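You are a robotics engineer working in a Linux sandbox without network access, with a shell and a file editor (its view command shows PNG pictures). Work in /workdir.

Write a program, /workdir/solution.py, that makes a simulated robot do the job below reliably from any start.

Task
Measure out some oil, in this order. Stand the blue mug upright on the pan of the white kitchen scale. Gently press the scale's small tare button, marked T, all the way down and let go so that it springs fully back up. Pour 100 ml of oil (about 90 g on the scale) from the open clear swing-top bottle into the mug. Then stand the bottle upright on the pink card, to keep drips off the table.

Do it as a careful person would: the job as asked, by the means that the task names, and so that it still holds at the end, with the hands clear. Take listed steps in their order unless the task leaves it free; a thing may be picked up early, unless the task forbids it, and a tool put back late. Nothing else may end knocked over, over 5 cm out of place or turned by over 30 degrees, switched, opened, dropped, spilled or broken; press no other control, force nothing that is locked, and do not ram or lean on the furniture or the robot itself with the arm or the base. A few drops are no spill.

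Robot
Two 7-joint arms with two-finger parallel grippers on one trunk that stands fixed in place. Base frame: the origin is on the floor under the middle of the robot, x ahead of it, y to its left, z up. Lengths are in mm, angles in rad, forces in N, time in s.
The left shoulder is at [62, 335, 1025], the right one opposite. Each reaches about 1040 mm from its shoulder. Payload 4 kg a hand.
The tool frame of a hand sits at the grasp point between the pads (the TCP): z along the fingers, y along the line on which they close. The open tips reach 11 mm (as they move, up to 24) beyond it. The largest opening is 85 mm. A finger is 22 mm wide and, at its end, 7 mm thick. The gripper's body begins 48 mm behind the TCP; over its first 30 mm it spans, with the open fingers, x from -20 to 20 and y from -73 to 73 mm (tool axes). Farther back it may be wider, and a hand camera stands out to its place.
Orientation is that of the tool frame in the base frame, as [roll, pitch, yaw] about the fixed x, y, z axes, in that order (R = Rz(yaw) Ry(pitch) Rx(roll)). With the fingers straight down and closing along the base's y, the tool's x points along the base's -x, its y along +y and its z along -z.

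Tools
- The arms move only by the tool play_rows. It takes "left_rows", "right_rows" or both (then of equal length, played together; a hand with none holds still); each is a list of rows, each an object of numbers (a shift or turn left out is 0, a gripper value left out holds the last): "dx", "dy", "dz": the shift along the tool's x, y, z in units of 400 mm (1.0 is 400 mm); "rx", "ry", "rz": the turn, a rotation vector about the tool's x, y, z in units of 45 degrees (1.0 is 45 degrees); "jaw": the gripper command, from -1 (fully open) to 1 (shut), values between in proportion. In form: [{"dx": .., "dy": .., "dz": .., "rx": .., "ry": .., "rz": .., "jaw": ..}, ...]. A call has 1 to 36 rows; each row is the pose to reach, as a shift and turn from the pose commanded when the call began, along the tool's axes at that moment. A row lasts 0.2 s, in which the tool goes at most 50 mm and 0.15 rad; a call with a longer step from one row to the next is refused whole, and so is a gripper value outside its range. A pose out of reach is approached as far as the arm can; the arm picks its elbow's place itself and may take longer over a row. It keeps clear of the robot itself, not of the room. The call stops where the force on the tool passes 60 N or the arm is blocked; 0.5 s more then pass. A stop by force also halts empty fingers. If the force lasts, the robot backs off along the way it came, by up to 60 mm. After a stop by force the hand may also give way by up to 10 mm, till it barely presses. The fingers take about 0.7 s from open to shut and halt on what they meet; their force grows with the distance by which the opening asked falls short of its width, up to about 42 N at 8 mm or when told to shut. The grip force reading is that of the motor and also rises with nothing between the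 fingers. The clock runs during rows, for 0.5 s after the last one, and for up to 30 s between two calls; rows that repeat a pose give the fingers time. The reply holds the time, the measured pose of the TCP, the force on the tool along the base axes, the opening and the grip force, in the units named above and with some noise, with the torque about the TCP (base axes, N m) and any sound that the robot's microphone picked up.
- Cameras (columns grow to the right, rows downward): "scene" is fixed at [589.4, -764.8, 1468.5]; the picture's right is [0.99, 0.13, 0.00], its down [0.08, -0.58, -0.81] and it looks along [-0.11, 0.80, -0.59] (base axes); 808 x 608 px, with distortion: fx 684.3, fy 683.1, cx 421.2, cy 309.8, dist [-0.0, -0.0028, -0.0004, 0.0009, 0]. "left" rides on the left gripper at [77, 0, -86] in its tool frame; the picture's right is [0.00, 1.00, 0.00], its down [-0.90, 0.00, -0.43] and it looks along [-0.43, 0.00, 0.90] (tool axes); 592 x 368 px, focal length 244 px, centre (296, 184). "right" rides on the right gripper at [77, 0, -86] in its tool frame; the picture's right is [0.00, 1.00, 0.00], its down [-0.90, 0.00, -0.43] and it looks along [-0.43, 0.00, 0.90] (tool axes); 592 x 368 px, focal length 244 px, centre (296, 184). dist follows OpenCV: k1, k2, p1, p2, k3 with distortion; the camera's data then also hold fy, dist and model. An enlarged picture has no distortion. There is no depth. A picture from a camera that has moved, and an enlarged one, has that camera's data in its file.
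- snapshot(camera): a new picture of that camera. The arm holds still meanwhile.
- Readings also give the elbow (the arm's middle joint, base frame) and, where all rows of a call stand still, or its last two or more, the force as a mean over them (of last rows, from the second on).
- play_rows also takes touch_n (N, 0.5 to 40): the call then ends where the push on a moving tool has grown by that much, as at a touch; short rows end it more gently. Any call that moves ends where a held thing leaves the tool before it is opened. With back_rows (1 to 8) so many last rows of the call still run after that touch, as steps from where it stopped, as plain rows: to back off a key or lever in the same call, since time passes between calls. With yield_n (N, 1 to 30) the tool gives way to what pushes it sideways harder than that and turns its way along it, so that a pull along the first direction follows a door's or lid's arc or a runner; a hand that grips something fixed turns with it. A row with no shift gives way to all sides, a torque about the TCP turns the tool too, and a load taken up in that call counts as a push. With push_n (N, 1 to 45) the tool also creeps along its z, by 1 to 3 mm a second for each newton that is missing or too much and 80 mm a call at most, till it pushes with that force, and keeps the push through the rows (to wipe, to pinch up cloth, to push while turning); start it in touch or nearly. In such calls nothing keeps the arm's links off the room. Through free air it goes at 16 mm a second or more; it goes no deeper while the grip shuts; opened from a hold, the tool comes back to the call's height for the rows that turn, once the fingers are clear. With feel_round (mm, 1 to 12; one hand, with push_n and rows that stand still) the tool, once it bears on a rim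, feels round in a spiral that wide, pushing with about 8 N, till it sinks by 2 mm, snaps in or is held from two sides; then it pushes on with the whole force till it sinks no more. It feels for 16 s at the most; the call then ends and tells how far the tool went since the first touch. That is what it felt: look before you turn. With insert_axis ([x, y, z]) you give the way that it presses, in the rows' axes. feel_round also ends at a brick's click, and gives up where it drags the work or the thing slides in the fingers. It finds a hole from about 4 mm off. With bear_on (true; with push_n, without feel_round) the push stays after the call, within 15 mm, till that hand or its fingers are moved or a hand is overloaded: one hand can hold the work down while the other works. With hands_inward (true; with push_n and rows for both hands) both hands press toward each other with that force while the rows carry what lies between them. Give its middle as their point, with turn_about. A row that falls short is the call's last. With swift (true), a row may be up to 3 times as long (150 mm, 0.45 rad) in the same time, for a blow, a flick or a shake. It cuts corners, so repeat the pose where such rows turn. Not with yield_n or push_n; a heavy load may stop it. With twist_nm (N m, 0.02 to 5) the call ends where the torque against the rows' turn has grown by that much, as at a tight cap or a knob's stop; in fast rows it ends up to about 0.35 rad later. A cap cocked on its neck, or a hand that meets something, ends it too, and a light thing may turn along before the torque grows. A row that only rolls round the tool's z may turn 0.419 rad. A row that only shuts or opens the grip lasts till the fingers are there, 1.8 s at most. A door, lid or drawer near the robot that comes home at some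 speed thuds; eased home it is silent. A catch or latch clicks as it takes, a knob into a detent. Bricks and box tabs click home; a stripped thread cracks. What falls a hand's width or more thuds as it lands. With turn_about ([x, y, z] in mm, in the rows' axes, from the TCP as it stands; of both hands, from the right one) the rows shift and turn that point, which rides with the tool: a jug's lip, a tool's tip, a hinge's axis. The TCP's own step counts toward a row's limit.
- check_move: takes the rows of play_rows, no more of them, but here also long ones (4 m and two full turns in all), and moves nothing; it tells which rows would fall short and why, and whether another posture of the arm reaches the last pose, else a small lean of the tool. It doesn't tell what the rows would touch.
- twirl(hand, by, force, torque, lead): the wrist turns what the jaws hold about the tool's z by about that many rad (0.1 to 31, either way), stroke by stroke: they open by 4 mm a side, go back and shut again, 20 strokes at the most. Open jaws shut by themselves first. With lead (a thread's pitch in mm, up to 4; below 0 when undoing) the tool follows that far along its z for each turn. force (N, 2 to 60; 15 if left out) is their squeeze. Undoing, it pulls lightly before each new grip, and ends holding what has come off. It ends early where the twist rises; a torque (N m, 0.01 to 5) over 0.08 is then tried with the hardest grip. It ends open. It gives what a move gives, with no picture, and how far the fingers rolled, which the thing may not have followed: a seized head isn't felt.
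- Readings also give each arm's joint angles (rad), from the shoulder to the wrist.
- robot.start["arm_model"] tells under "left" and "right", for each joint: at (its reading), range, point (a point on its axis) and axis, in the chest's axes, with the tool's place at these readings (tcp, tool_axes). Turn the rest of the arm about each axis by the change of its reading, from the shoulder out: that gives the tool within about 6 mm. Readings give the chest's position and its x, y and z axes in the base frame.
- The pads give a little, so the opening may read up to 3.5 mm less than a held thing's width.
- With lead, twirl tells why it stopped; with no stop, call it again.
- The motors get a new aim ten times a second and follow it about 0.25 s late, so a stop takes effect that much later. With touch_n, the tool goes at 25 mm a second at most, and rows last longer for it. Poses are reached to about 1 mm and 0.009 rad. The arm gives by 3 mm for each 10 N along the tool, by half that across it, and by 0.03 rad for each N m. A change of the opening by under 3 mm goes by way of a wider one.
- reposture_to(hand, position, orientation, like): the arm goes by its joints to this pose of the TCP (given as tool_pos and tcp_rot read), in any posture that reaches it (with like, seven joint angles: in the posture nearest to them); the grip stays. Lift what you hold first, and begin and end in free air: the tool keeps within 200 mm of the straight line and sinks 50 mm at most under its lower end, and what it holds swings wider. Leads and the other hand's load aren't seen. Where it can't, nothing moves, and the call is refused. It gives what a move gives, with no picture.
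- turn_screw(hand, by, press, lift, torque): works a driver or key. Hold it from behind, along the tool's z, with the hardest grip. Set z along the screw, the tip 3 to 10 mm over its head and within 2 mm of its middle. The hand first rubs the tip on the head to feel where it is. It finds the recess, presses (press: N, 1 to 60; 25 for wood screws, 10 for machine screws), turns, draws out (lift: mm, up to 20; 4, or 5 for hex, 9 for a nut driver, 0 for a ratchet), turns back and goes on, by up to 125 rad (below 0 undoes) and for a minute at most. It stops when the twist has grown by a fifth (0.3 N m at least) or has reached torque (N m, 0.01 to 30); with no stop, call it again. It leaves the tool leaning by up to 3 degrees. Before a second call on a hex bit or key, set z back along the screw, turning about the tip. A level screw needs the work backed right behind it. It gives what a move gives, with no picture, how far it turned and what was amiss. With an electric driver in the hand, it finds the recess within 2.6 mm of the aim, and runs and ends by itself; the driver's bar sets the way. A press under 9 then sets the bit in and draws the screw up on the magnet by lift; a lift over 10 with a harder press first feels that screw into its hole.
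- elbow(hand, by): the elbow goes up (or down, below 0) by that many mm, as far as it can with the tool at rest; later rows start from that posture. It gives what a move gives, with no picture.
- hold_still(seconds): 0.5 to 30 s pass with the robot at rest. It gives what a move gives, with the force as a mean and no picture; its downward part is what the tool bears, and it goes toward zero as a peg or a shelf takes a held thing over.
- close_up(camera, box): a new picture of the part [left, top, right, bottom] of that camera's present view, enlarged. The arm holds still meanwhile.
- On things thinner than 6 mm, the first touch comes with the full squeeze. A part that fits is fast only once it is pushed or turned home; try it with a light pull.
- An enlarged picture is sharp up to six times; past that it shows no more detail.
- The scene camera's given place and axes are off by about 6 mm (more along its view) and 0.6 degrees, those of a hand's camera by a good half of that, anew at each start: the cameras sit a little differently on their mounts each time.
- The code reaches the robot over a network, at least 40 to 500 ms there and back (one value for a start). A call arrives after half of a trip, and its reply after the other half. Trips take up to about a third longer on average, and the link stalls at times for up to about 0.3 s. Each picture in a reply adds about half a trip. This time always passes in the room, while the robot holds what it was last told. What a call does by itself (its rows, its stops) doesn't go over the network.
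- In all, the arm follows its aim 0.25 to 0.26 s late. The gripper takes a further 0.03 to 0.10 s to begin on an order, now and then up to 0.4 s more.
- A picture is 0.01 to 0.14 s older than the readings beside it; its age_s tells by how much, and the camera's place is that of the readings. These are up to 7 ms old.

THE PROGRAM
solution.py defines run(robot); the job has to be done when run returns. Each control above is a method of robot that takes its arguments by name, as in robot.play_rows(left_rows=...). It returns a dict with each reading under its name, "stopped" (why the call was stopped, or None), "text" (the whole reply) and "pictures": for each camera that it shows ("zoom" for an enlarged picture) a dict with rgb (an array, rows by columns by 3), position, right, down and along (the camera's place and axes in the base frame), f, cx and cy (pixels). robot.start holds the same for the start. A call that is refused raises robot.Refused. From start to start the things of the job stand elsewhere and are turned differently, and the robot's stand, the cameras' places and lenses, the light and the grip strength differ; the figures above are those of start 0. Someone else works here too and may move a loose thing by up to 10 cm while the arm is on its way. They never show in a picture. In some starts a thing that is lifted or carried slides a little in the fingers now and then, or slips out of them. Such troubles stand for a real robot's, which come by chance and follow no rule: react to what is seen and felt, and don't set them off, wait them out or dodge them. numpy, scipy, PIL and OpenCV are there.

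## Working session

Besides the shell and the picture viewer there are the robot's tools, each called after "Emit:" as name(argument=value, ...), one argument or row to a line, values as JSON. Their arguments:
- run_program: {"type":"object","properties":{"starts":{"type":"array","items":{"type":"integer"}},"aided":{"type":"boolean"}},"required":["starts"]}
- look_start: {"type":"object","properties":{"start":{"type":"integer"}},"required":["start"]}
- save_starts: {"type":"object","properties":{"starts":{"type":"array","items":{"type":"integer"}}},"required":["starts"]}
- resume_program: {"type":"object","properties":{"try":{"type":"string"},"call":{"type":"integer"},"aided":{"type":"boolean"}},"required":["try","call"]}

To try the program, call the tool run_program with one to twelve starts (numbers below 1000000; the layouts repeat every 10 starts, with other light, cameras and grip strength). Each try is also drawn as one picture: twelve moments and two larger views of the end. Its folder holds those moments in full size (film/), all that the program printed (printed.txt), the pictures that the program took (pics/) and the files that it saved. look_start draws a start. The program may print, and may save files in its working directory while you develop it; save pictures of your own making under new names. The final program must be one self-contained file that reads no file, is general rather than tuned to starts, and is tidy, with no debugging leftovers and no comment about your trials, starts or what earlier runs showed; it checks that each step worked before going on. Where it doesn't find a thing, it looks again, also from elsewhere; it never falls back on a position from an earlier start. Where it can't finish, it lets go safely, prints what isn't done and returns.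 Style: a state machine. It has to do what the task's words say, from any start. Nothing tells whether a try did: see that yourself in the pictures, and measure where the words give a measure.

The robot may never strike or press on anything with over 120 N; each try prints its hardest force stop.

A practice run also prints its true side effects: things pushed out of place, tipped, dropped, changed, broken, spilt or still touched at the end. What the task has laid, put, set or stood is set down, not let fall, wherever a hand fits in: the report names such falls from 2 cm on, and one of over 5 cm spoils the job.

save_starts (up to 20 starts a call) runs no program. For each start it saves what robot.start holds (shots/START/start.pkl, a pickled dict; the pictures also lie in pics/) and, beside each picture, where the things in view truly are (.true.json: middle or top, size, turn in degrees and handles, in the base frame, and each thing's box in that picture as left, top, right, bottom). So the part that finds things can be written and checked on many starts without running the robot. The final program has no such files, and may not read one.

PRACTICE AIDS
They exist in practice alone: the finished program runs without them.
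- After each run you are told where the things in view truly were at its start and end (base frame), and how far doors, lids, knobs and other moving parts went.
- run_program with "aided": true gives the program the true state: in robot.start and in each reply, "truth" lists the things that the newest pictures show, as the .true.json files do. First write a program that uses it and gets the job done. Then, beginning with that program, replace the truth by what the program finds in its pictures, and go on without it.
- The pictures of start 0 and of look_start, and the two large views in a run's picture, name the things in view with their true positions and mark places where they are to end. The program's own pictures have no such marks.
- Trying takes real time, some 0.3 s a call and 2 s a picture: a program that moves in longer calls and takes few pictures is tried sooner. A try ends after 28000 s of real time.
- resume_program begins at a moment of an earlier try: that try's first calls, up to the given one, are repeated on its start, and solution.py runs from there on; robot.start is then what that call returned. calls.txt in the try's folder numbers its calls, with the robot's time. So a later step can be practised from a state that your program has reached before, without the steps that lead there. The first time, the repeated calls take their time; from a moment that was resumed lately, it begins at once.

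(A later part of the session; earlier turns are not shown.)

View /workdir/tmp/a.png

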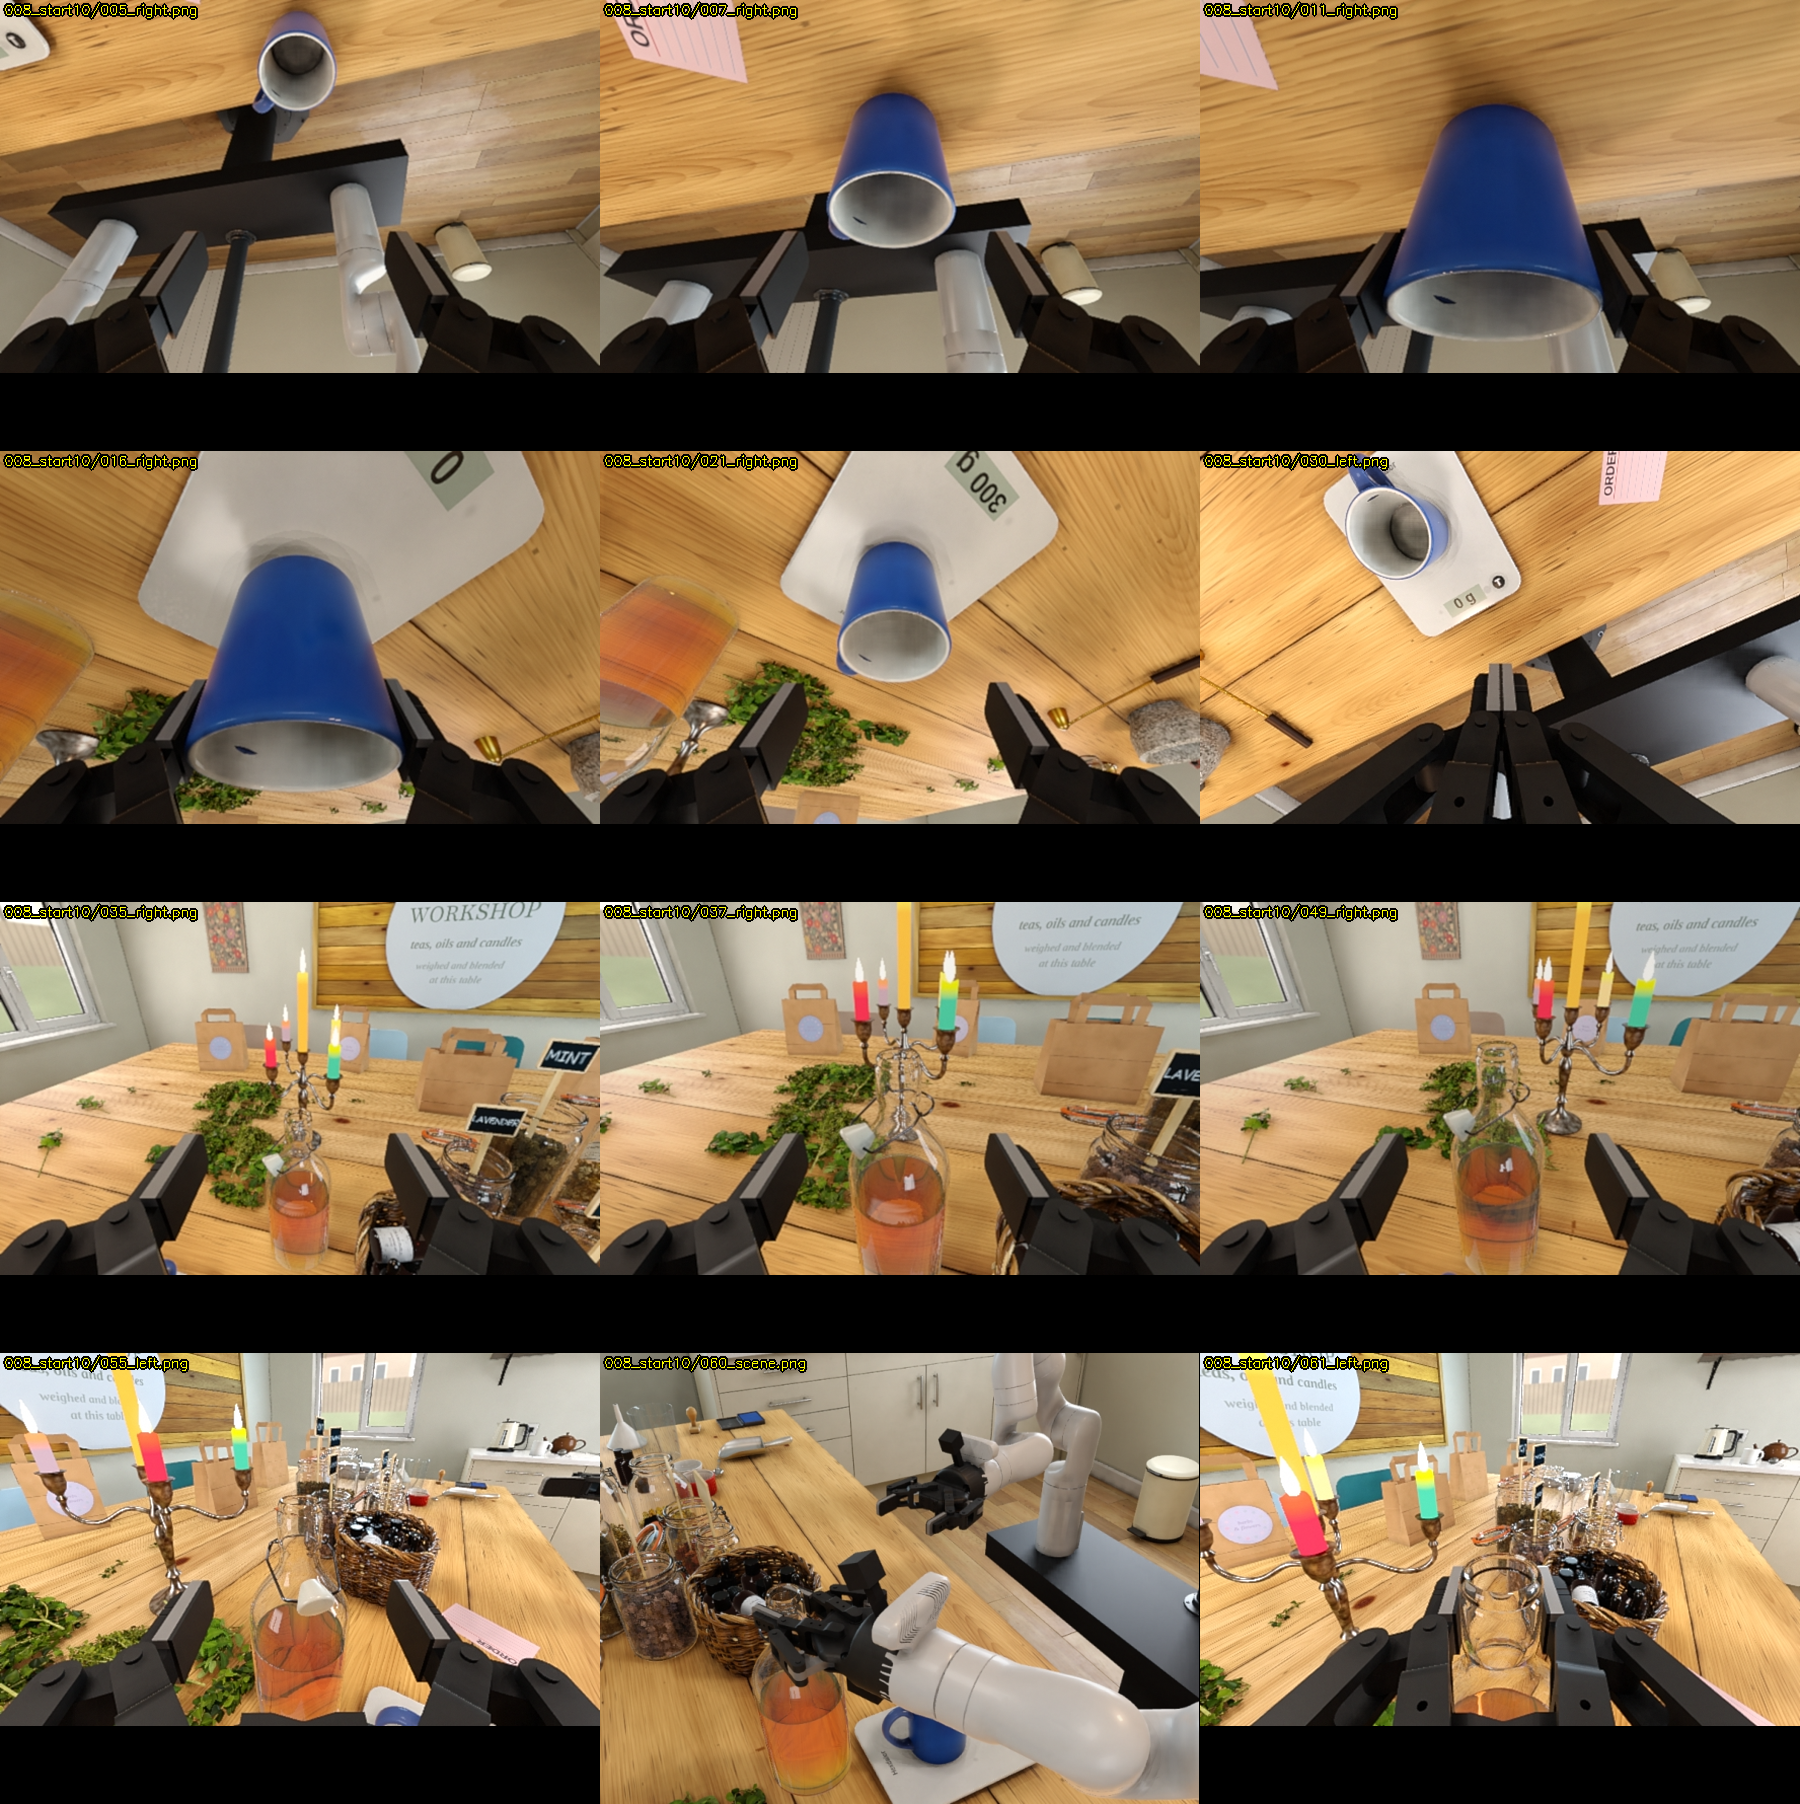

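```bash
cd /workdir; ls; ls dev runs; cat dev/lib.py; cat dev/mk.sh; cat dev/e6.py
```

```text
dev
pics
runs
shots
solution.py
start0
tmp
dev:
cam.py
e1.py
e2.py
e3.py
e4.py
e5.py
e6.py
k1.py
k2.py
k3.py
lib.py
mk.sh
mont.py

runs:
002_start10
003_start10
004_start10
005_start10
006_start10
007_start10
008_start10
import numpy as np, json, time, warnings
warnings.simplefilter("ignore")
from scipy.spatial.transform import Rotation as Rot
np.set_printoptions(precision=2,suppress=True,linewidth=160)
def unit(v):
    v=np.array(v,float); return v/np.linalg.norm(v)
def frame(z,x):
    z=unit(z); x=np.array(x,float); x=unit(x-z*(x@z)); return np.column_stack([x,np.cross(z,x),z])
def rot(axis,deg): return Rot.from_rotvec(unit(axis)*np.radians(deg)).as_matrix()
def proj(c,P):
    d=np.array(P,float)-c['position']
    return np.array([c['cx']+c['f']*(d@c['right'])/(d@c['along']), c['cy']+c['f']*(d@c['down'])/(d@c['along'])])
class Bot:
    def __init__(s,robot):
        s.r=robot; s.last=robot.start; s.cmd={}; s.T={}
        s.note(robot.start)
        for h in ('left','right'): s.cmd[h]=s.pose(h)
    def note(s,r):
        if 'left_tool_pos' in r: s.last=r
        for t in r.get('truth',[]) or []: s.T[t['name']]=t
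        return r
    def pose(s,h):
        return np.array(s.last[h+'_tool_pos'],float), Rot.from_euler('xyz',s.last[h+'_tcp_rot']).as_matrix()
    def rows(s,h,poses,jaw=None):
        p0,R0=s.cmd[h]; out=[]
        for p,R in poses:
            d=R0.T@(p-p0)/400; w=Rot.from_matrix(R0.T@R).as_rotvec()/(np.pi/4)
            row=dict(zip(('dx','dy','dz','rx','ry','rz'),map(float,(*d,*w))))
            if jaw is not None: row['jaw']=jaw
            out.append(row)
        return out
    def play(s,paths,jaw=None,**kw):
        n=len(next(iter(paths.values())))
        for i in range(0,n,36):
            a={h+'_rows':s.rows(h,p[i:i+36],jaw) for h,p in paths.items()}
            r=s.note(s.r.play_rows(**a,**kw))
            for h,p in paths.items():
                s.cmd[h]=p[i:i+36][-1]
                if r['stopped'] or 'push_n' in kw: s.cmd[h]=s.pose(h)
            if r['stopped']:
                print('STOP',r['stopped']); break
        return r
    def line(s,a,b,v=40,w=0.12,about=(0,0,0),n=None):
        (p0,R0),(p1,R1)=a,b; about=np.array(about,float)
        rv=Rot.from_matrix(R0.T@R1).as_rotvec()
        q0,q1=p0+R0@about,p1+R1@about
        if n is None: n=int(max(1,np.ceil((np.linalg.norm(q1-q0)+np.linalg.norm(np.cross(rv,about)))/v),np.ceil(np.linalg.norm(rv)/w)))
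        out=[]
        for k in range(1,n+1):
            R=R0@Rot.from_rotvec(rv*k/n).as_matrix()
            out.append((q0+(q1-q0)*k/n-R@about,R))
        return out
    def go(s,h,p,R=None,v=40,w=0.12,about=(0,0,0),hold=0,**kw):
        R=s.cmd[h][1] if R is None else R
        path=s.line(s.cmd[h],(np.array(p,float),R),v,w,about)
        return s.play({h:path+[path[-1]]*hold},**kw)
    def jaw(s,h,j): return s.play({h:[s.cmd[h]]},jaw=j)
    def show(s,h,tag=''):
        r=s.last; p,R=s.pose(h); pc,Rc=s.cmd[h]
        print(f"[{tag}] t={r['t']} {h} p={p} err={p-pc} rerr={np.degrees(Rot.from_matrix(R@Rc.T).as_rotvec())} F={r.get(h+'_mean force',r[h+'_ft_force'])} M={r[h+'_wrist_torque']} w={r[h+'_width']} g={r[h+'_grip_force']} q={r[h+'_joint angles']} el={r[h+'_elbow']}")
    def snap(s,c): return s.note(s.r.snapshot(camera=c))['pictures'][c]
    def zoom(s,cam,c,P,mm):
        u,v=proj(c,P); h=mm*c['f']/((np.array(P)-c['position'])@c['along'])
        H,W=c['rgb'].shape[:2]
        box=[int(max(0,u-h)),int(max(0,v-h)),int(min(W,u+h)),int(min(H,v+h))]
        return s.note(s.r.close_up(camera=cam,box=box))['pictures']['zoom']
    def tell(s,*names):
        for n in names:
            t=s.T.get(n,{}); print('   ',n,{k:t[k] for k in ('centre','yaw','tilt','foot_top_z','now','handles') if k in t},{k:v for k,v in t.items() if k not in ('centre','yaw','tilt','foot_top_z','now','handles','name','size','moves','axis','pivot','shut_open')})
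DOWN=frame([0,0,-1],[-1,0,0])
class Kin:
    def __init__(s,start,h):
        m=start['arm_model'][h]; C=np.array(start['chest axes']).T; o=np.array(start['chest position'])
        s.at=np.array(m['at']); s.lo,s.hi=np.array(m['range']).T
        s.pt=np.array(m['point'])@C.T+o; s.ax=np.array([unit(C@a) for a in m['axis']])
        s.tcp=C@m['tcp']+o; s.R=Rot.from_matrix(C@np.array(m['tool_axes']).T).as_matrix()
        s.K=[np.array([[0,-a[2],a[1]],[a[2],0,-a[0]],[-a[1],a[0],0]]) for a in s.ax]; s.K2=[k@k for k in s.K]
    def fk(s,q):
        R=np.eye(3); t=np.zeros(3); P=np.zeros((7,3)); A=np.zeros((7,3))
        for i in range(7):
            P[i]=R@s.pt[i]+t; A[i]=R@s.ax[i]; d=q[i]-s.at[i]
            R=R@(np.eye(3)+np.sin(d)*s.K[i]+(1-np.cos(d))*s.K2[i]); t=P[i]-R@s.pt[i]
        return R@s.tcp+t,R@s.R,P,A
    def ik(s,p,R,q,it=60,m=0.05):
        q=np.array(q,float)
        for _ in range(it):
            pp,RR,P,A=s.fk(q)
            e=np.r_[(p-pp)/300,Rot.from_matrix(R@RR.T).as_rotvec()]
            if np.linalg.norm(e)<1e-3: return q
            J=np.vstack([np.cross(A,pp-P).T/300,A.T])
            dq=J.T@np.linalg.solve(J@J.T+1e-3*np.eye(6),e)
            q=np.clip(q+dq*min(1,0.5/np.abs(dq).max()),s.lo+m,s.hi-m)
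        return None
    def margin(s,q): return np.minimum(q-s.lo,s.hi-q)
def repost(b,h,p,R,like):
    k=Kin(b.r.start if 'arm_model' in b.r.start else b.model,h); q=k.ik(np.array(p,float),R,like)
    r=b.note(b.r.reposture_to(hand=h,position=[float(x) for x in p],orientation=[float(x) for x in Rot.from_matrix(R).as_euler('xyz')],like=[float(x) for x in (like if q is None else q)]))
    b.cmd[h]=(np.array(p,float),R); print('repost',r['stopped'],q); b.show(h,'repost'); return r
Z=np.array([0,0,1.]); rad=np.radians
def hd(a): return np.array([np.cos(rad(a)),np.sin(rad(a)),0])
def lean(h,t,cam=-1):
    "fingers down, leaning by t toward heading h; camera behind (-1) or ahead (+1)"
    return frame(-Z*np.cos(rad(t))+hd(h)*np.sin(rad(t)),cam*hd(h))
#!/bin/bash
cat /workdir/dev/lib.py /workdir/dev/$1 > /workdir/solution.py
def axis(m): return np.array(m['centre'])-19*hd(m['yaw'])
def run(robot):
    b=Bot(robot); b.snap('right')
    m=b.T['mug']; M=axis(m); S=np.array(b.T['kitchen scale']['centre']); pan=np.array(b.T['kitchen scale pan']['top']); Bt=np.array(b.T['kitchen scale tare button']['handles'][0])
    b.go('left',[380,380,1200])
    h=m['yaw']+45
    R=lean(h,20,-1)
    repost(b,'right',[M[0],M[1],1100],R,[0.3,0.4,0,1.5,0,1.0,0])
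    b.snap('right'); m=b.T['mug']; M=axis(m); b.tell('mug')
    G=np.array([M[0],M[1],875])
    b.go('right',G-R[:,2]*70,R,hold=2); b.show('right'); b.snap('right'); m=b.T['mug']; M=axis(m); b.tell('mug')
    G=np.array([M[0],M[1],875]); b.go('right',G-R[:,2]*60,R,hold=2)
    b.go('right',G,R,v=5,touch_n=4,hold=2); b.show('right'); b.snap('right')
    b.jaw('right',1); b.show('right','grip')
    b.go('right',G+[0,0,35],v=10,hold=3); b.show('right','lift')
    R2=lean(40,20,-1)
    b.go('right',[pan[0],pan[1],875+35],R2,v=25,hold=3); b.show('right','over'); b.snap('right'); b.tell('mug')
    b.go('right',[pan[0],pan[1],875+12],R2,v=2,touch_n=2); b.show('right','down')
    b.jaw('right',-1); b.show('right','open')
    p=b.cmd['right'][0]
    b.go('right',p-R2[:,2]*90,v=15); b.snap('right'); b.tell('mug')
    b.go('right',[450,-300,1150]); b.show('right')
    Rl=lean(-30,0,1)
    repost(b,'left',[Bt[0],Bt[1],1050],Rl,[0.5,0.5,0,1.5,0,1.1,0.3])
    b.jaw('left',1)
    b.go('left',Bt+[0,0,24.5+8],v=30,hold=3)
    b.go('left',Bt+[0,0,24.5-6],v=1,touch_n=4); b.show('left','touch'); b.tell('kitchen scale tare button')
    b.go('left',Bt+[0,0,250],v=20); c=b.snap('left')
    b.go('left',[450,400,1150],jaw=-1)
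    B=np.array(b.T['swing-top bottle']['centre'])
    H=frame(hd(15),Z)
    repost(b,'right',[B[0]-180,B[1]-50,1150],H,[0.46,0.91,-0.18,1.58,-0.65,-1.1,0.5])
    b.snap('right'); B=np.array(b.T['swing-top bottle']['centre']); b.tell('swing-top bottle')
    G=np.array([B[0],B[1],1042])
    b.go('right',G-100*hd(15),H,hold=2); b.snap('right'); B=np.array(b.T['swing-top bottle']['centre']); b.tell('swing-top bottle')
    G=np.array([B[0],B[1],1042])
    b.go('right',G,H,v=20,hold=2); b.show('right')
    b.jaw('right',1); b.show('right','grip')
    b.go('right',G+[0,0,40],H,v=10,hold=4); b.show('right','lift')
    St=S+[180,-20,0]; G=np.array([St[0],St[1],1042])
    b.go('right',G+[0,0,40],H,v=15,hold=2)
    b.go('right',G+[0,0,-6],H,v=3,touch_n=8); b.show('right','down')
    b.note(robot.hold_still(seconds=1)); b.show('right')
    b.jaw('right',-1); b.show('right','open')
    b.go('right',G-120*hd(15),H,v=20); b.snap('right'); b.tell('swing-top bottle')
    b.go('right',[450,-250,1060],frame(hd(30),Z)); b.show('right')
    B=np.array(b.T['swing-top bottle']['centre']); G=np.array([B[0],B[1],1040])
    Hl=frame(hd(-60),Z)
    repost(b,'left',G-150*hd(-60)+[0,0,60],Hl,[-0.9,1.2,-1.2,1.5,-0.8,0.5,2.1])
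    b.go('left',G-100*hd(-60),Hl,hold=2); b.snap('left'); b.show('left'); B=np.array(b.T['swing-top bottle']['centre']); G=np.array([B[0],B[1],1040])
    b.go('left',G,Hl,v=20,hold=2); b.show('left')
    b.jaw('left',1); b.show('left','grip')
    b.go('left',G+[0,0,45],Hl,v=10,hold=4); b.show('left','lift')
    b.snap('scene'); b.snap('left'); b.tell('swing-top bottle','mug','bottle stopper')
```

```bash
cd /workdir; cat dev/k3.py; cat dev/cam.py; cat dev/mont.py; cat runs/008_start10/calls.txt; tail -40 runs/008_start10/printed.txt
```

```text
import pickle,sys,itertools
exec(open('/workdir/dev/lib.py').read())
st=pickle.load(open('/workdir/shots/10/start.pkl','rb'))
K={h:Kin(st,h) for h in ('left','right')}
Z=np.array([0,0,1.]); rad=np.radians
def poses(S,de,th,phi,gam,psi,chi,back=200,zb=45):
    d=np.array([np.cos(rad(de)),np.sin(rad(de)),0]); t=np.cross(Z,d)
    c,s=np.cos(rad(th)),np.sin(rad(th)); u=c*Z+s*d; n=c*d-s*Z
    M=np.array([S[0]+18,S[1],0])
    f=min(1,np.sin(rad(th))/np.sin(rad(75)))
    lip=M-d*(12+back*(1-f))
    lip[2]=max(950,820+260*c+36*s+40*min(1,th/70)**2)
    base=lip-12*n-260*u
    Rr=frame(rot(u,gam)@(n*np.cos(rad(phi))-u*np.sin(rad(phi))),u)
    Rl=frame((t*np.cos(rad(psi))-u*np.sin(rad(psi)))*np.cos(rad(chi))+n*np.sin(rad(chi)),-n)
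    return {'left':(base+240*u,Rr),'right':(base+zb*u+59.5*n,Rl)}
def cost(k,q):
    m=k.margin(q); m[[0,2,4,6]]=np.minimum(m[[0,2,4,6]],0.6); return np.sum(1/(m+0.02))
def track(k,p,R,q,steps=3):
    q=k.ik(p,R,q,m=0.02)
    if q is None: return None
    for _ in range(steps):
        pp,RR,P,A=k.fk(q); J=np.vstack([np.cross(A,pp-P).T/300,A.T]); nv=np.linalg.svd(J)[2][-1]
        c=[(cost(k,np.clip(q+a*nv,k.lo+.005,k.hi-.005))+max(0,1120-k.fk(q+a*nv)[2][3][2])/10,a) for a in (-0.04,0,0.04)]
        q2=k.ik(p,R,q+min(c)[1]*nv,m=0.02)
        if q2 is not None: q=q2
    return q
def study(h,S,*a,verbose=False,**kw):
    k=K[h]; rng=np.random.default_rng(0); best=(-1,None)
    p,R=poses(S,a[0],88,*a[1:],**kw)[h]; seen=[]
    for i in range(14):
        q=track(k,p,R,rng.uniform(k.lo,k.hi)*0.8,25)
        if q is None or k.fk(q)[2][3][2]<1050 or any(np.abs(q-x).max()<0.3 for x in seen): continue
        seen.append(q); qs=[q]
        for th in range(84,-1,-4):
            q=track(k,*poses(S,a[0],th,*a[1:],**kw)[h],q)
            if q is None: break
            qs.append(q)
        else:
            qs=np.array(qs); m=k.margin(qs).min(); 
            if m>best[0]: best=(m,qs)
    if best[1] is None: return 'none'
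    qs=best[1]
    return f"m={best[0]:.2f} j={np.unravel_index(k.margin(qs).argmin(),qs.shape)} step={np.abs(np.diff(qs,axis=0)).max():.2f} q88={qs[0]} q0={qs[-1]} el={k.fk(qs[0])[2][3].round()} {k.fk(qs[-1])[2][3].round()}".replace('np.int64','')
if __name__=='__main__':
  for S in ((480,30),(620,30),(480,170),(620,170)):
    for de in (-75,-90):
        for phi,gam in ((0,0),(0,20),(15,20)):
            print(S,de,'L',phi,gam,study('left',S,de,phi,gam,35,10))
        for psi,chi in ((20,8),(35,8)):
            print(S,de,'R',psi,chi,study('right',S,de,0,0,psi,chi))
import json,cv2,numpy as np
def load(f):
    c=json.load(open(f.replace('.png','.json')))
    for k in ('position','right','down','along'): c[k]=np.array(c[k])
    c['rgb']=cv2.imread(f)[...,::-1].copy(); return c
def proj(c,P):
    d=np.array(P,float)-c['position']; z=d@c['along']
    return np.stack([c['cx']+c['f']*(d@c['right'])/z, c['cy']+c['f']*(d@c['down'])/z],-1)
def ray(c,u,v):
    d=c['along']+c['right']*(u-c['cx'])/c['f']+c['down']*(v-c['cy'])/c['f']; return d/np.linalg.norm(d)
def onz(c,u,v,z):
    d=ray(c,u,v); return c['position']+d*(z-c['position'][2])/d[2]
import sys,cv2,numpy as np
out=sys.argv[1]; cols=int(sys.argv[2]); fs=sys.argv[3:]
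ims=[cv2.imread(f) for f in fs]
W=max(i.shape[1] for i in ims); H=max(i.shape[0] for i in ims)
if W*cols>1800: 
    s=1800/(W*cols)
else: s=1
W=int(W*s);H=int(H*s)
cells=[]
for f,i in zip(fs,ims):
    k=min(W/i.shape[1],H/i.shape[0]); j=cv2.resize(i,None,fx=k,fy=k,interpolation=cv2.INTER_AREA if k<1 else cv2.INTER_CUBIC)[:H,:W]
    c=np.zeros((H,W,3),np.uint8); c[:j.shape[0],:j.shape[1]]=j
    lab='/'.join(f.split('/')[-3::2]) if f.count('/')>=2 else f
    cv2.putText(c,lab,(4,14),0,0.45,(0,0,0),3);cv2.putText(c,lab,(4,14),0,0.45,(0,255,255),1); cells.append(c)
while len(cells)%cols: cells.append(np.zeros((H,W,3),np.uint8))
cv2.imwrite(out,np.vstack([np.hstack(cells[i:i+cols]) for i in range(0,len(cells),cols)]))
1 0.6 s snapshot
2 4.5 s play_rows
3 12.7 s reposture_to
4 12.8 s snapshot
5 14.9 s play_rows
6 15.0 s snapshot
7 16.3 s play_rows
8 19.9 s play_rows
9 20.0 s snapshot
10 21.6 s play_rows
11 23.6 s play_rows
12 28.7 s play_rows
13 28.8 s snapshot
14 31.7 s play_rows
15 32.7 s play_rows
16 34.5 s play_rows
17 34.6 s snapshot
18 37.9 s play_rows
19 47.5 s reposture_to
20 49.1 s play_rows
21 51.8 s play_rows
22 55.3 s play_rows
23 58.3 s play_rows
24 58.4 s snapshot
25 61.9 s play_rows
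26 70.1 s reposture_to
27 70.2 s snapshot
28 72.1 s play_rows
29 72.2 s snapshot
30 74.3 s play_rows
31 76.2 s play_rows
32 79.3 s play_rows
33 83.0 s play_rows
34 86.8 s play_rows
35 88.4 s hold_still
36 90.7 s play_rows
37 92.7 s play_rows
38 92.8 s snapshot
39 94.9 s play_rows
40 100.8 s reposture_to
41 103.0 s play_rows
42 103.1 s snapshot
43 105.2 s play_rows
44 106.6 s play_rows
45 109.8 s play_rows
46 109.9 s snapshot
47 110.0 s snapshot
[repost] t=12.7 right p=[ 432.2 -284.2 1100. ] err=[-0.15 -0.27  0.  ] rerr=[ 0.06 -0.13  0.17] F=[0.5, 1.1, 0.6] M=[0.01, 0.0, -0.02] w=85.4 g=0.1 q=[0.133, 0.394, 0.136, 1.248, -0.127, 1.841, -0.218] el=[223.2, -310.8, 1413.1]
    mug {'centre': [422.0, -268.0, 847.0], 'yaw': 123.0, 'tilt': 0, 'foot_top_z': [800.0, 895.0], 'handles': [[393.0, -223.0, 855.0]]} {}
[] t=14.9 right p=[ 455.2 -291.6  940.1] err=[-0.57 -2.69 -0.68] rerr=[ 0.06 -0.13  0.17] F=[-0.21, 0.18, -0.92] M=[0.01, -0.01, -0.02] w=85.4 g=0.1 q=[0.11, 0.557, 0.126, 1.517, -0.136, 1.415, -0.154] el=[281.0, -311.8, 1380.4]
    mug {'centre': [422.0, -268.0, 847.0], 'yaw': 123.0, 'tilt': 0, 'foot_top_z': [800.0, 895.0], 'handles': [[393.0, -223.0, 855.0]]} {}
[] t=19.9 right p=[ 432.2 -283.6  874.4] err=[-0.15  0.33 -0.6 ] rerr=[ 0.06 -0.13  0.17] F=[0.01, 0.14, 0.12] M=[-0.02, 0.0, -0.04] w=85.4 g=0.1 q=[0.122, 0.602, 0.112, 1.686, -0.15, 1.203, -0.147] el=[300.1, -304.0, 1369.9]
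[grip] t=21.6 right p=[ 432.2 -283.7  874.7] err=[-0.15  0.23 -0.3 ] rerr=[ 0.06 -0.13  0.17] F=[0.43, 0.62, 0.2] M=[-0.03, 0.07, 0.0] w=78.8 g=32.8 q=[0.122, 0.6, 0.112, 1.686, -0.15, 1.203, -0.147] el=[295.2, -307.2, 1373.6]
[lift] t=23.6 right p=[ 432.1 -284.3  910. ] err=[-0.25 -0.37  0.  ] rerr=[ 0.06 -0.13  0.17] F=[-0.13, -0.01, -2.63] M=[-0.06, -0.04, -0.01] w=78.8 g=32.7 q=[0.124, 0.548, 0.115, 1.646, -0.141, 1.293, -0.159] el=[277.0, -307.2, 1382.8]
[over] t=28.7 right p=[618.5  98.4 909.8] err=[ 0.5 -1.6 -0.2] rerr=[0.34 0.14 0.04] F=[0.36, 0.43, -2.66] M=[-0.01, 0.03, 0.01] w=78.8 g=32.5 q=[0.934, 0.862, 0.635, 1.15, -0.649, 0.951, -2.705] el=[256.7, -74.7, 1296.6]
    mug {'centre': [637.0, 98.0, 883.0], 'yaw': -5.0, 'tilt': 0, 'foot_top_z': [835.0, 931.0], 'handles': [[690.0, 93.0, 890.0]]} {}
STOP stopped in row 11 (right hand): the force on the tool changed by as much as was asked; the commanded pose now lies on the row's line, as far along as the tool got
[down] t=31.7 right p=[618.4  99.7 893.2] err=[0. 0. 0.] rerr=[0. 0. 0.] F=[0.9, 0.5, -1.6] M=[-0.01, 0.02, -0.01] w=78.8 g=32.9 q=[0.934, 0.881, 0.623, 1.169, -0.66, 0.916, -2.693] el=[261.0, -71.9, 1289.1]
[open] t=32.7 right p=[618.5  99.7 893.5] err=[0.1 0.  0.3] rerr=[0. 0. 0.] F=[0.09, -0.09, -0.8] M=[0.02, 0.03, -0.01] w=85.3 g=0.2 q=[0.934, 0.881, 0.623, 1.169, -0.66, 0.916, -2.693] el=[261.0, -71.9, 1289.1]
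    mug {'centre': [636.0, 99.0, 865.0], 'yaw': -5.0, 'tilt': 0, 'foot_top_z': [818.0, 913.0], 'handles': [[690.0, 95.0, 873.0]]} {}
[] t=37.9 right p=[ 447.4 -297.5 1150.5] err=[-2.6  2.5  0.5] rerr=[-0.24 -0.05 -0.02] F=[0.1, -0.7, 0.5] M=[-0.02, 0.01, -0.03] w=85.3 g=0.1 q=[0.787, -0.054, 0.867, 1.618, -0.209, 1.314, -2.332] el=[52.6, -347.1, 1442.0]
repost None [ 0.6   0.56  0.07  1.09 -0.04  1.5  -0.01]
[repost] t=47.5 left p=[ 513.9   45.1 1050.1] err=[-0.1  0.1  0.1] rerr=[-0.06 -0.17 -0.08] F=[-0.3, 0.3, -0.4] M=[0.02, 0.0, 0.02] w=85.1 g=0.0 q=[0.588, 0.553, 0.058, 1.091, -0.03, 1.496, -0.012] el=[248.1, 213.6, 1385.1]
STOP stopped in row 14 (left hand): the force on the tool changed by as much as was asked; the commanded pose now lies on the row's line, as far along as the tool got
[touch] t=55.3 left p=[514.1  45.2 842.8] err=[0. 0. 0.] rerr=[0. 0. 0.] F=[-0.2, -0.6, 1.6] M=[0.03, -0.01, -0.03] w=0.1 g=22.9 q=[0.578, 0.731, 0.035, 1.47, -0.03, 0.937, -0.009] el=[295.5, 182.8, 1338.9]
    kitchen scale tare button {'centre': [514.0, 45.0, 818.0], 'now': 1.4, 'handles': [[514.0, 45.0, 819.0]]} {}
repost None [ 0.31  0.37 -0.25  2.23 -0.32 -1.07  0.25]
[repost] t=70.1 right p=[ 628.9  -96.9 1149.6] err=[-0.1  0.1 -0.4] rerr=[0.03 0.1  0.1 ] F=[-0.7, 0.1, -0.4] M=[0.0, 0.01, 0.01] w=85.3 g=0.0 q=[0.314, 0.374, -0.248, 2.232, -0.321, -1.073, 0.25] el=[208.8, -288.1, 1416.0]
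    swing-top bottle {'centre': [809.0, -47.0, 930.0], 'yaw': 7.0, 'tilt': 0, 'foot_top_z': [800.0, 1060.0]} {}
    swing-top bottle {'centre': [809.0, -47.0, 930.0], 'yaw': 7.0, 'tilt': 0, 'foot_top_z': [800.0, 1060.0]} {}
[] t=74.3 right p=[ 809.1  -46.  1041.7] err=[ 0.1  1.  -0.3] rerr=[0.08 0.07 0.1 ] F=[0.54, 0.49, -0.25] M=[0.0, -0.05, -0.01] w=85.3 g=0.0 q=[0.305, 0.867, -0.187, 1.684, -0.194, -1.004, 0.248] el=[366.7, -238.2, 1296.8]
[grip] t=76.2 right p=[ 809.   -46.4 1042.1] err=[0.  0.6 0.1] rerr=[-0.01  0.01  0.05] F=[-0.02, -1.48, 0.3] M=[-0.07, -0.04, -0.02] w=34.0 g=32.7 q=[0.305, 0.866, -0.187, 1.684, -0.195, -1.005, 0.25] el=[366.7, -238.2, 1296.8]
[lift] t=79.3 right p=[ 809.1  -46.2 1080.8] err=[ 0.1  0.8 -1.2] rerr=[ 0.06  0.39 -0.13] F=[-0.01, 0.33, -12.45] M=[0.01, -0.04, -0.01] w=34.0 g=32.9 q=[0.305, 0.787, -0.187, 1.674, -0.223, -0.913, 0.269] el=[347.4, -241.4, 1321.1]
[down] t=86.8 right p=[ 779.9   80.  1042.2] err=[-0.1  0.   6.2] rerr=[0.08 0.38 0.05] F=[-0.8, 0.7, -9.2] M=[0.02, 0.12, -0.01] w=34.0 g=32.4 q=[0.557, 0.92, -0.182, 1.527, -0.489, -0.984, 0.438] el=[345.3, -156.7, 1284.4]
[] t=88.4 right p=[ 779.7   79.6 1042.2] err=[-0.3 -0.4  6.2] rerr=[0.14 0.24 0.05] F=[0.56, 0.57, -8.74] M=[0.03, 0.04, -0.04] w=34.0 g=32.9 q=[0.557, 0.922, -0.182, 1.529, -0.489, -0.986, 0.436] el=[345.3, -156.7, 1284.4]
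[open] t=90.7 right p=[ 779.8   79.6 1035.1] err=[-0.2 -0.4 -0.9] rerr=[-0.16 -0.15 -0.19] F=[0.03, 0.14, -0.64] M=[0.03, -0.02, -0.02] w=85.1 g=0.0 q=[0.56, 0.937, -0.176, 1.527, -0.483, -1.005, 0.433] el=[348.8, -155.5, 1277.4]
    swing-top bottle {'centre': [781.0, 80.0, 930.0], 'yaw': 7.0, 'tilt': 0, 'foot_top_z': [800.0, 1060.0]} {}
[] t=94.9 right p=[ 558.  -102.  1050.5] err=[108.  148.   -9.5] rerr=[-0.01  0.01 -7.39] F=[-1.1, 0.3, -0.5] M=[0.01, 0.02, 0.01] w=85.1 g=0.1 q=[0.201, 0.674, -0.365, 2.531, -0.094, -1.623, 0.22] el=[314.6, -285.2, 1355.9]
repost None [-0.9   1.22 -1.29  1.57 -0.84  0.54  2.11]
[repost] t=100.8 left p=[ 706.3  209.3 1099.6] err=[ 0.3 -0.6 -0.4] rerr=[-0.09 -0.05 -0.02] F=[0.4, -0.3, -0.2] M=[0.02, 0.02, 0.02] w=85.4 g=0.0 q=[-0.897, 1.206, -1.271, 1.573, -0.869, 0.553, 2.129] el=[293.8, 644.9, 1179.7]
[] t=103.0 left p=[ 730.9  167.3 1039.4] err=[-0.1  0.7 -0.6] rerr=[-0.08 -0.06  0.03] F=[0.21, -0.26, -0.19] M=[-0.02, 0.03, -0.03] w=85.4 g=0.0 q=[-0.791, 1.36, -1.278, 1.538, -0.859, 0.456, 2.251] el=[340.9, 628.3, 1120.9]
[] t=105.2 left p=[ 780.4   81.1 1040.7] err=[-0.6  1.1  0.7] rerr=[-0.08 -0.06  0.03] F=[0.08, -0.4, -0.14] M=[0.01, -0.01, 0.02] w=85.4 g=0.3 q=[-0.571, 1.398, -1.304, 1.375, -0.869, 0.365, 2.246] el=[402.8, 561.6, 1104.0]
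[grip] t=106.6 left p=[ 780.3   81.2 1040.5] err=[-0.7  1.2  0.5] rerr=[-0.09 -0.04  0.03] F=[-0.01, 0.04, 0.1] M=[0.09, -0.05, 0.21] w=34.5 g=32.2 q=[-0.571, 1.398, -1.304, 1.377, -0.869, 0.365, 2.246] el=[403.8, 563.1, 1101.2]
[lift] t=109.8 left p=[ 781.5   79.  1084.6] err=[ 0.5 -1.  -0.4] rerr=[0.07 0.07 0.03] F=[0.13, -0.17, -12.58] M=[0.02, 0.0, 0.0] w=34.5 g=33.3 q=[-0.562, 1.3, -1.292, 1.36, -0.878, 0.379, 2.152] el=[397.3, 554.4, 1142.8]
    swing-top bottle {'centre': [782.0, 78.0, 974.0], 'yaw': 8.0, 'tilt': 0, 'foot_top_z': [844.0, 1104.0]} {}
    mug {'centre': [636.0, 99.0, 865.0], 'yaw': -5.0, 'tilt': 0, 'foot_top_z': [818.0, 913.0], 'handles': [[690.0, 95.0, 873.0]]} {}
    bottle stopper {'centre': [755.0, 105.0, 1040.0], 'now': 115.0, 'handles': [[753.0, 107.0, 1038.0]]} {}
```

View /workdir/start0/pics/000_scene.png

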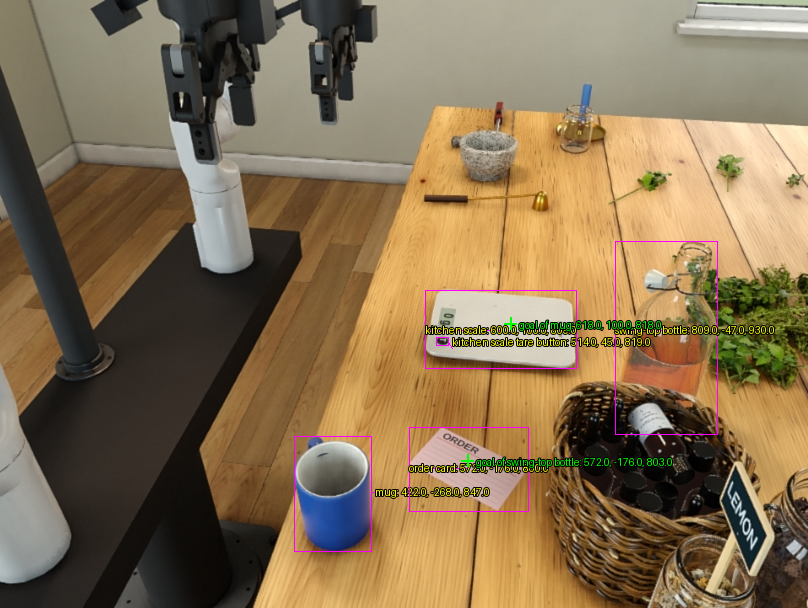

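```bash
cd /workdir; ls runs/008_start10/pics runs/008_start10; python dev/mont.py tmp/a.png 2 runs/008_start10/pics/046*.png runs/008_start10/pics/047*.png 2>&1 | tail -1
```

```text
runs/008_start10:
calls.txt
film
film.png
pics
printed.txt
solution.py

runs/008_start10/pics:
000_left.json
000_left.png
000_right.json
000_right.png
000_scene.json
000_scene.png
001_right.json
001_right.png
005_right.json
005_right.png
007_right.json
007_right.png
011_right.json
011_right.png
016_right.json
016_right.png
021_right.json
021_right.png
030_left.json
030_left.png
035_right.json
035_right.png
037_right.json
037_right.png
049_right.json
049_right.png
055_left.json
055_left.png
060_scene.json
060_scene.png
061_left.json
061_left.png
AttributeError: 'NoneType' object has no attribute 'shape'
```

```bash
cd /workdir; python dev/mont.py tmp/a.png 2 runs/008_start10/pics/060_scene.png runs/008_start10/pics/061_left.png
```

```text
(no output)
```

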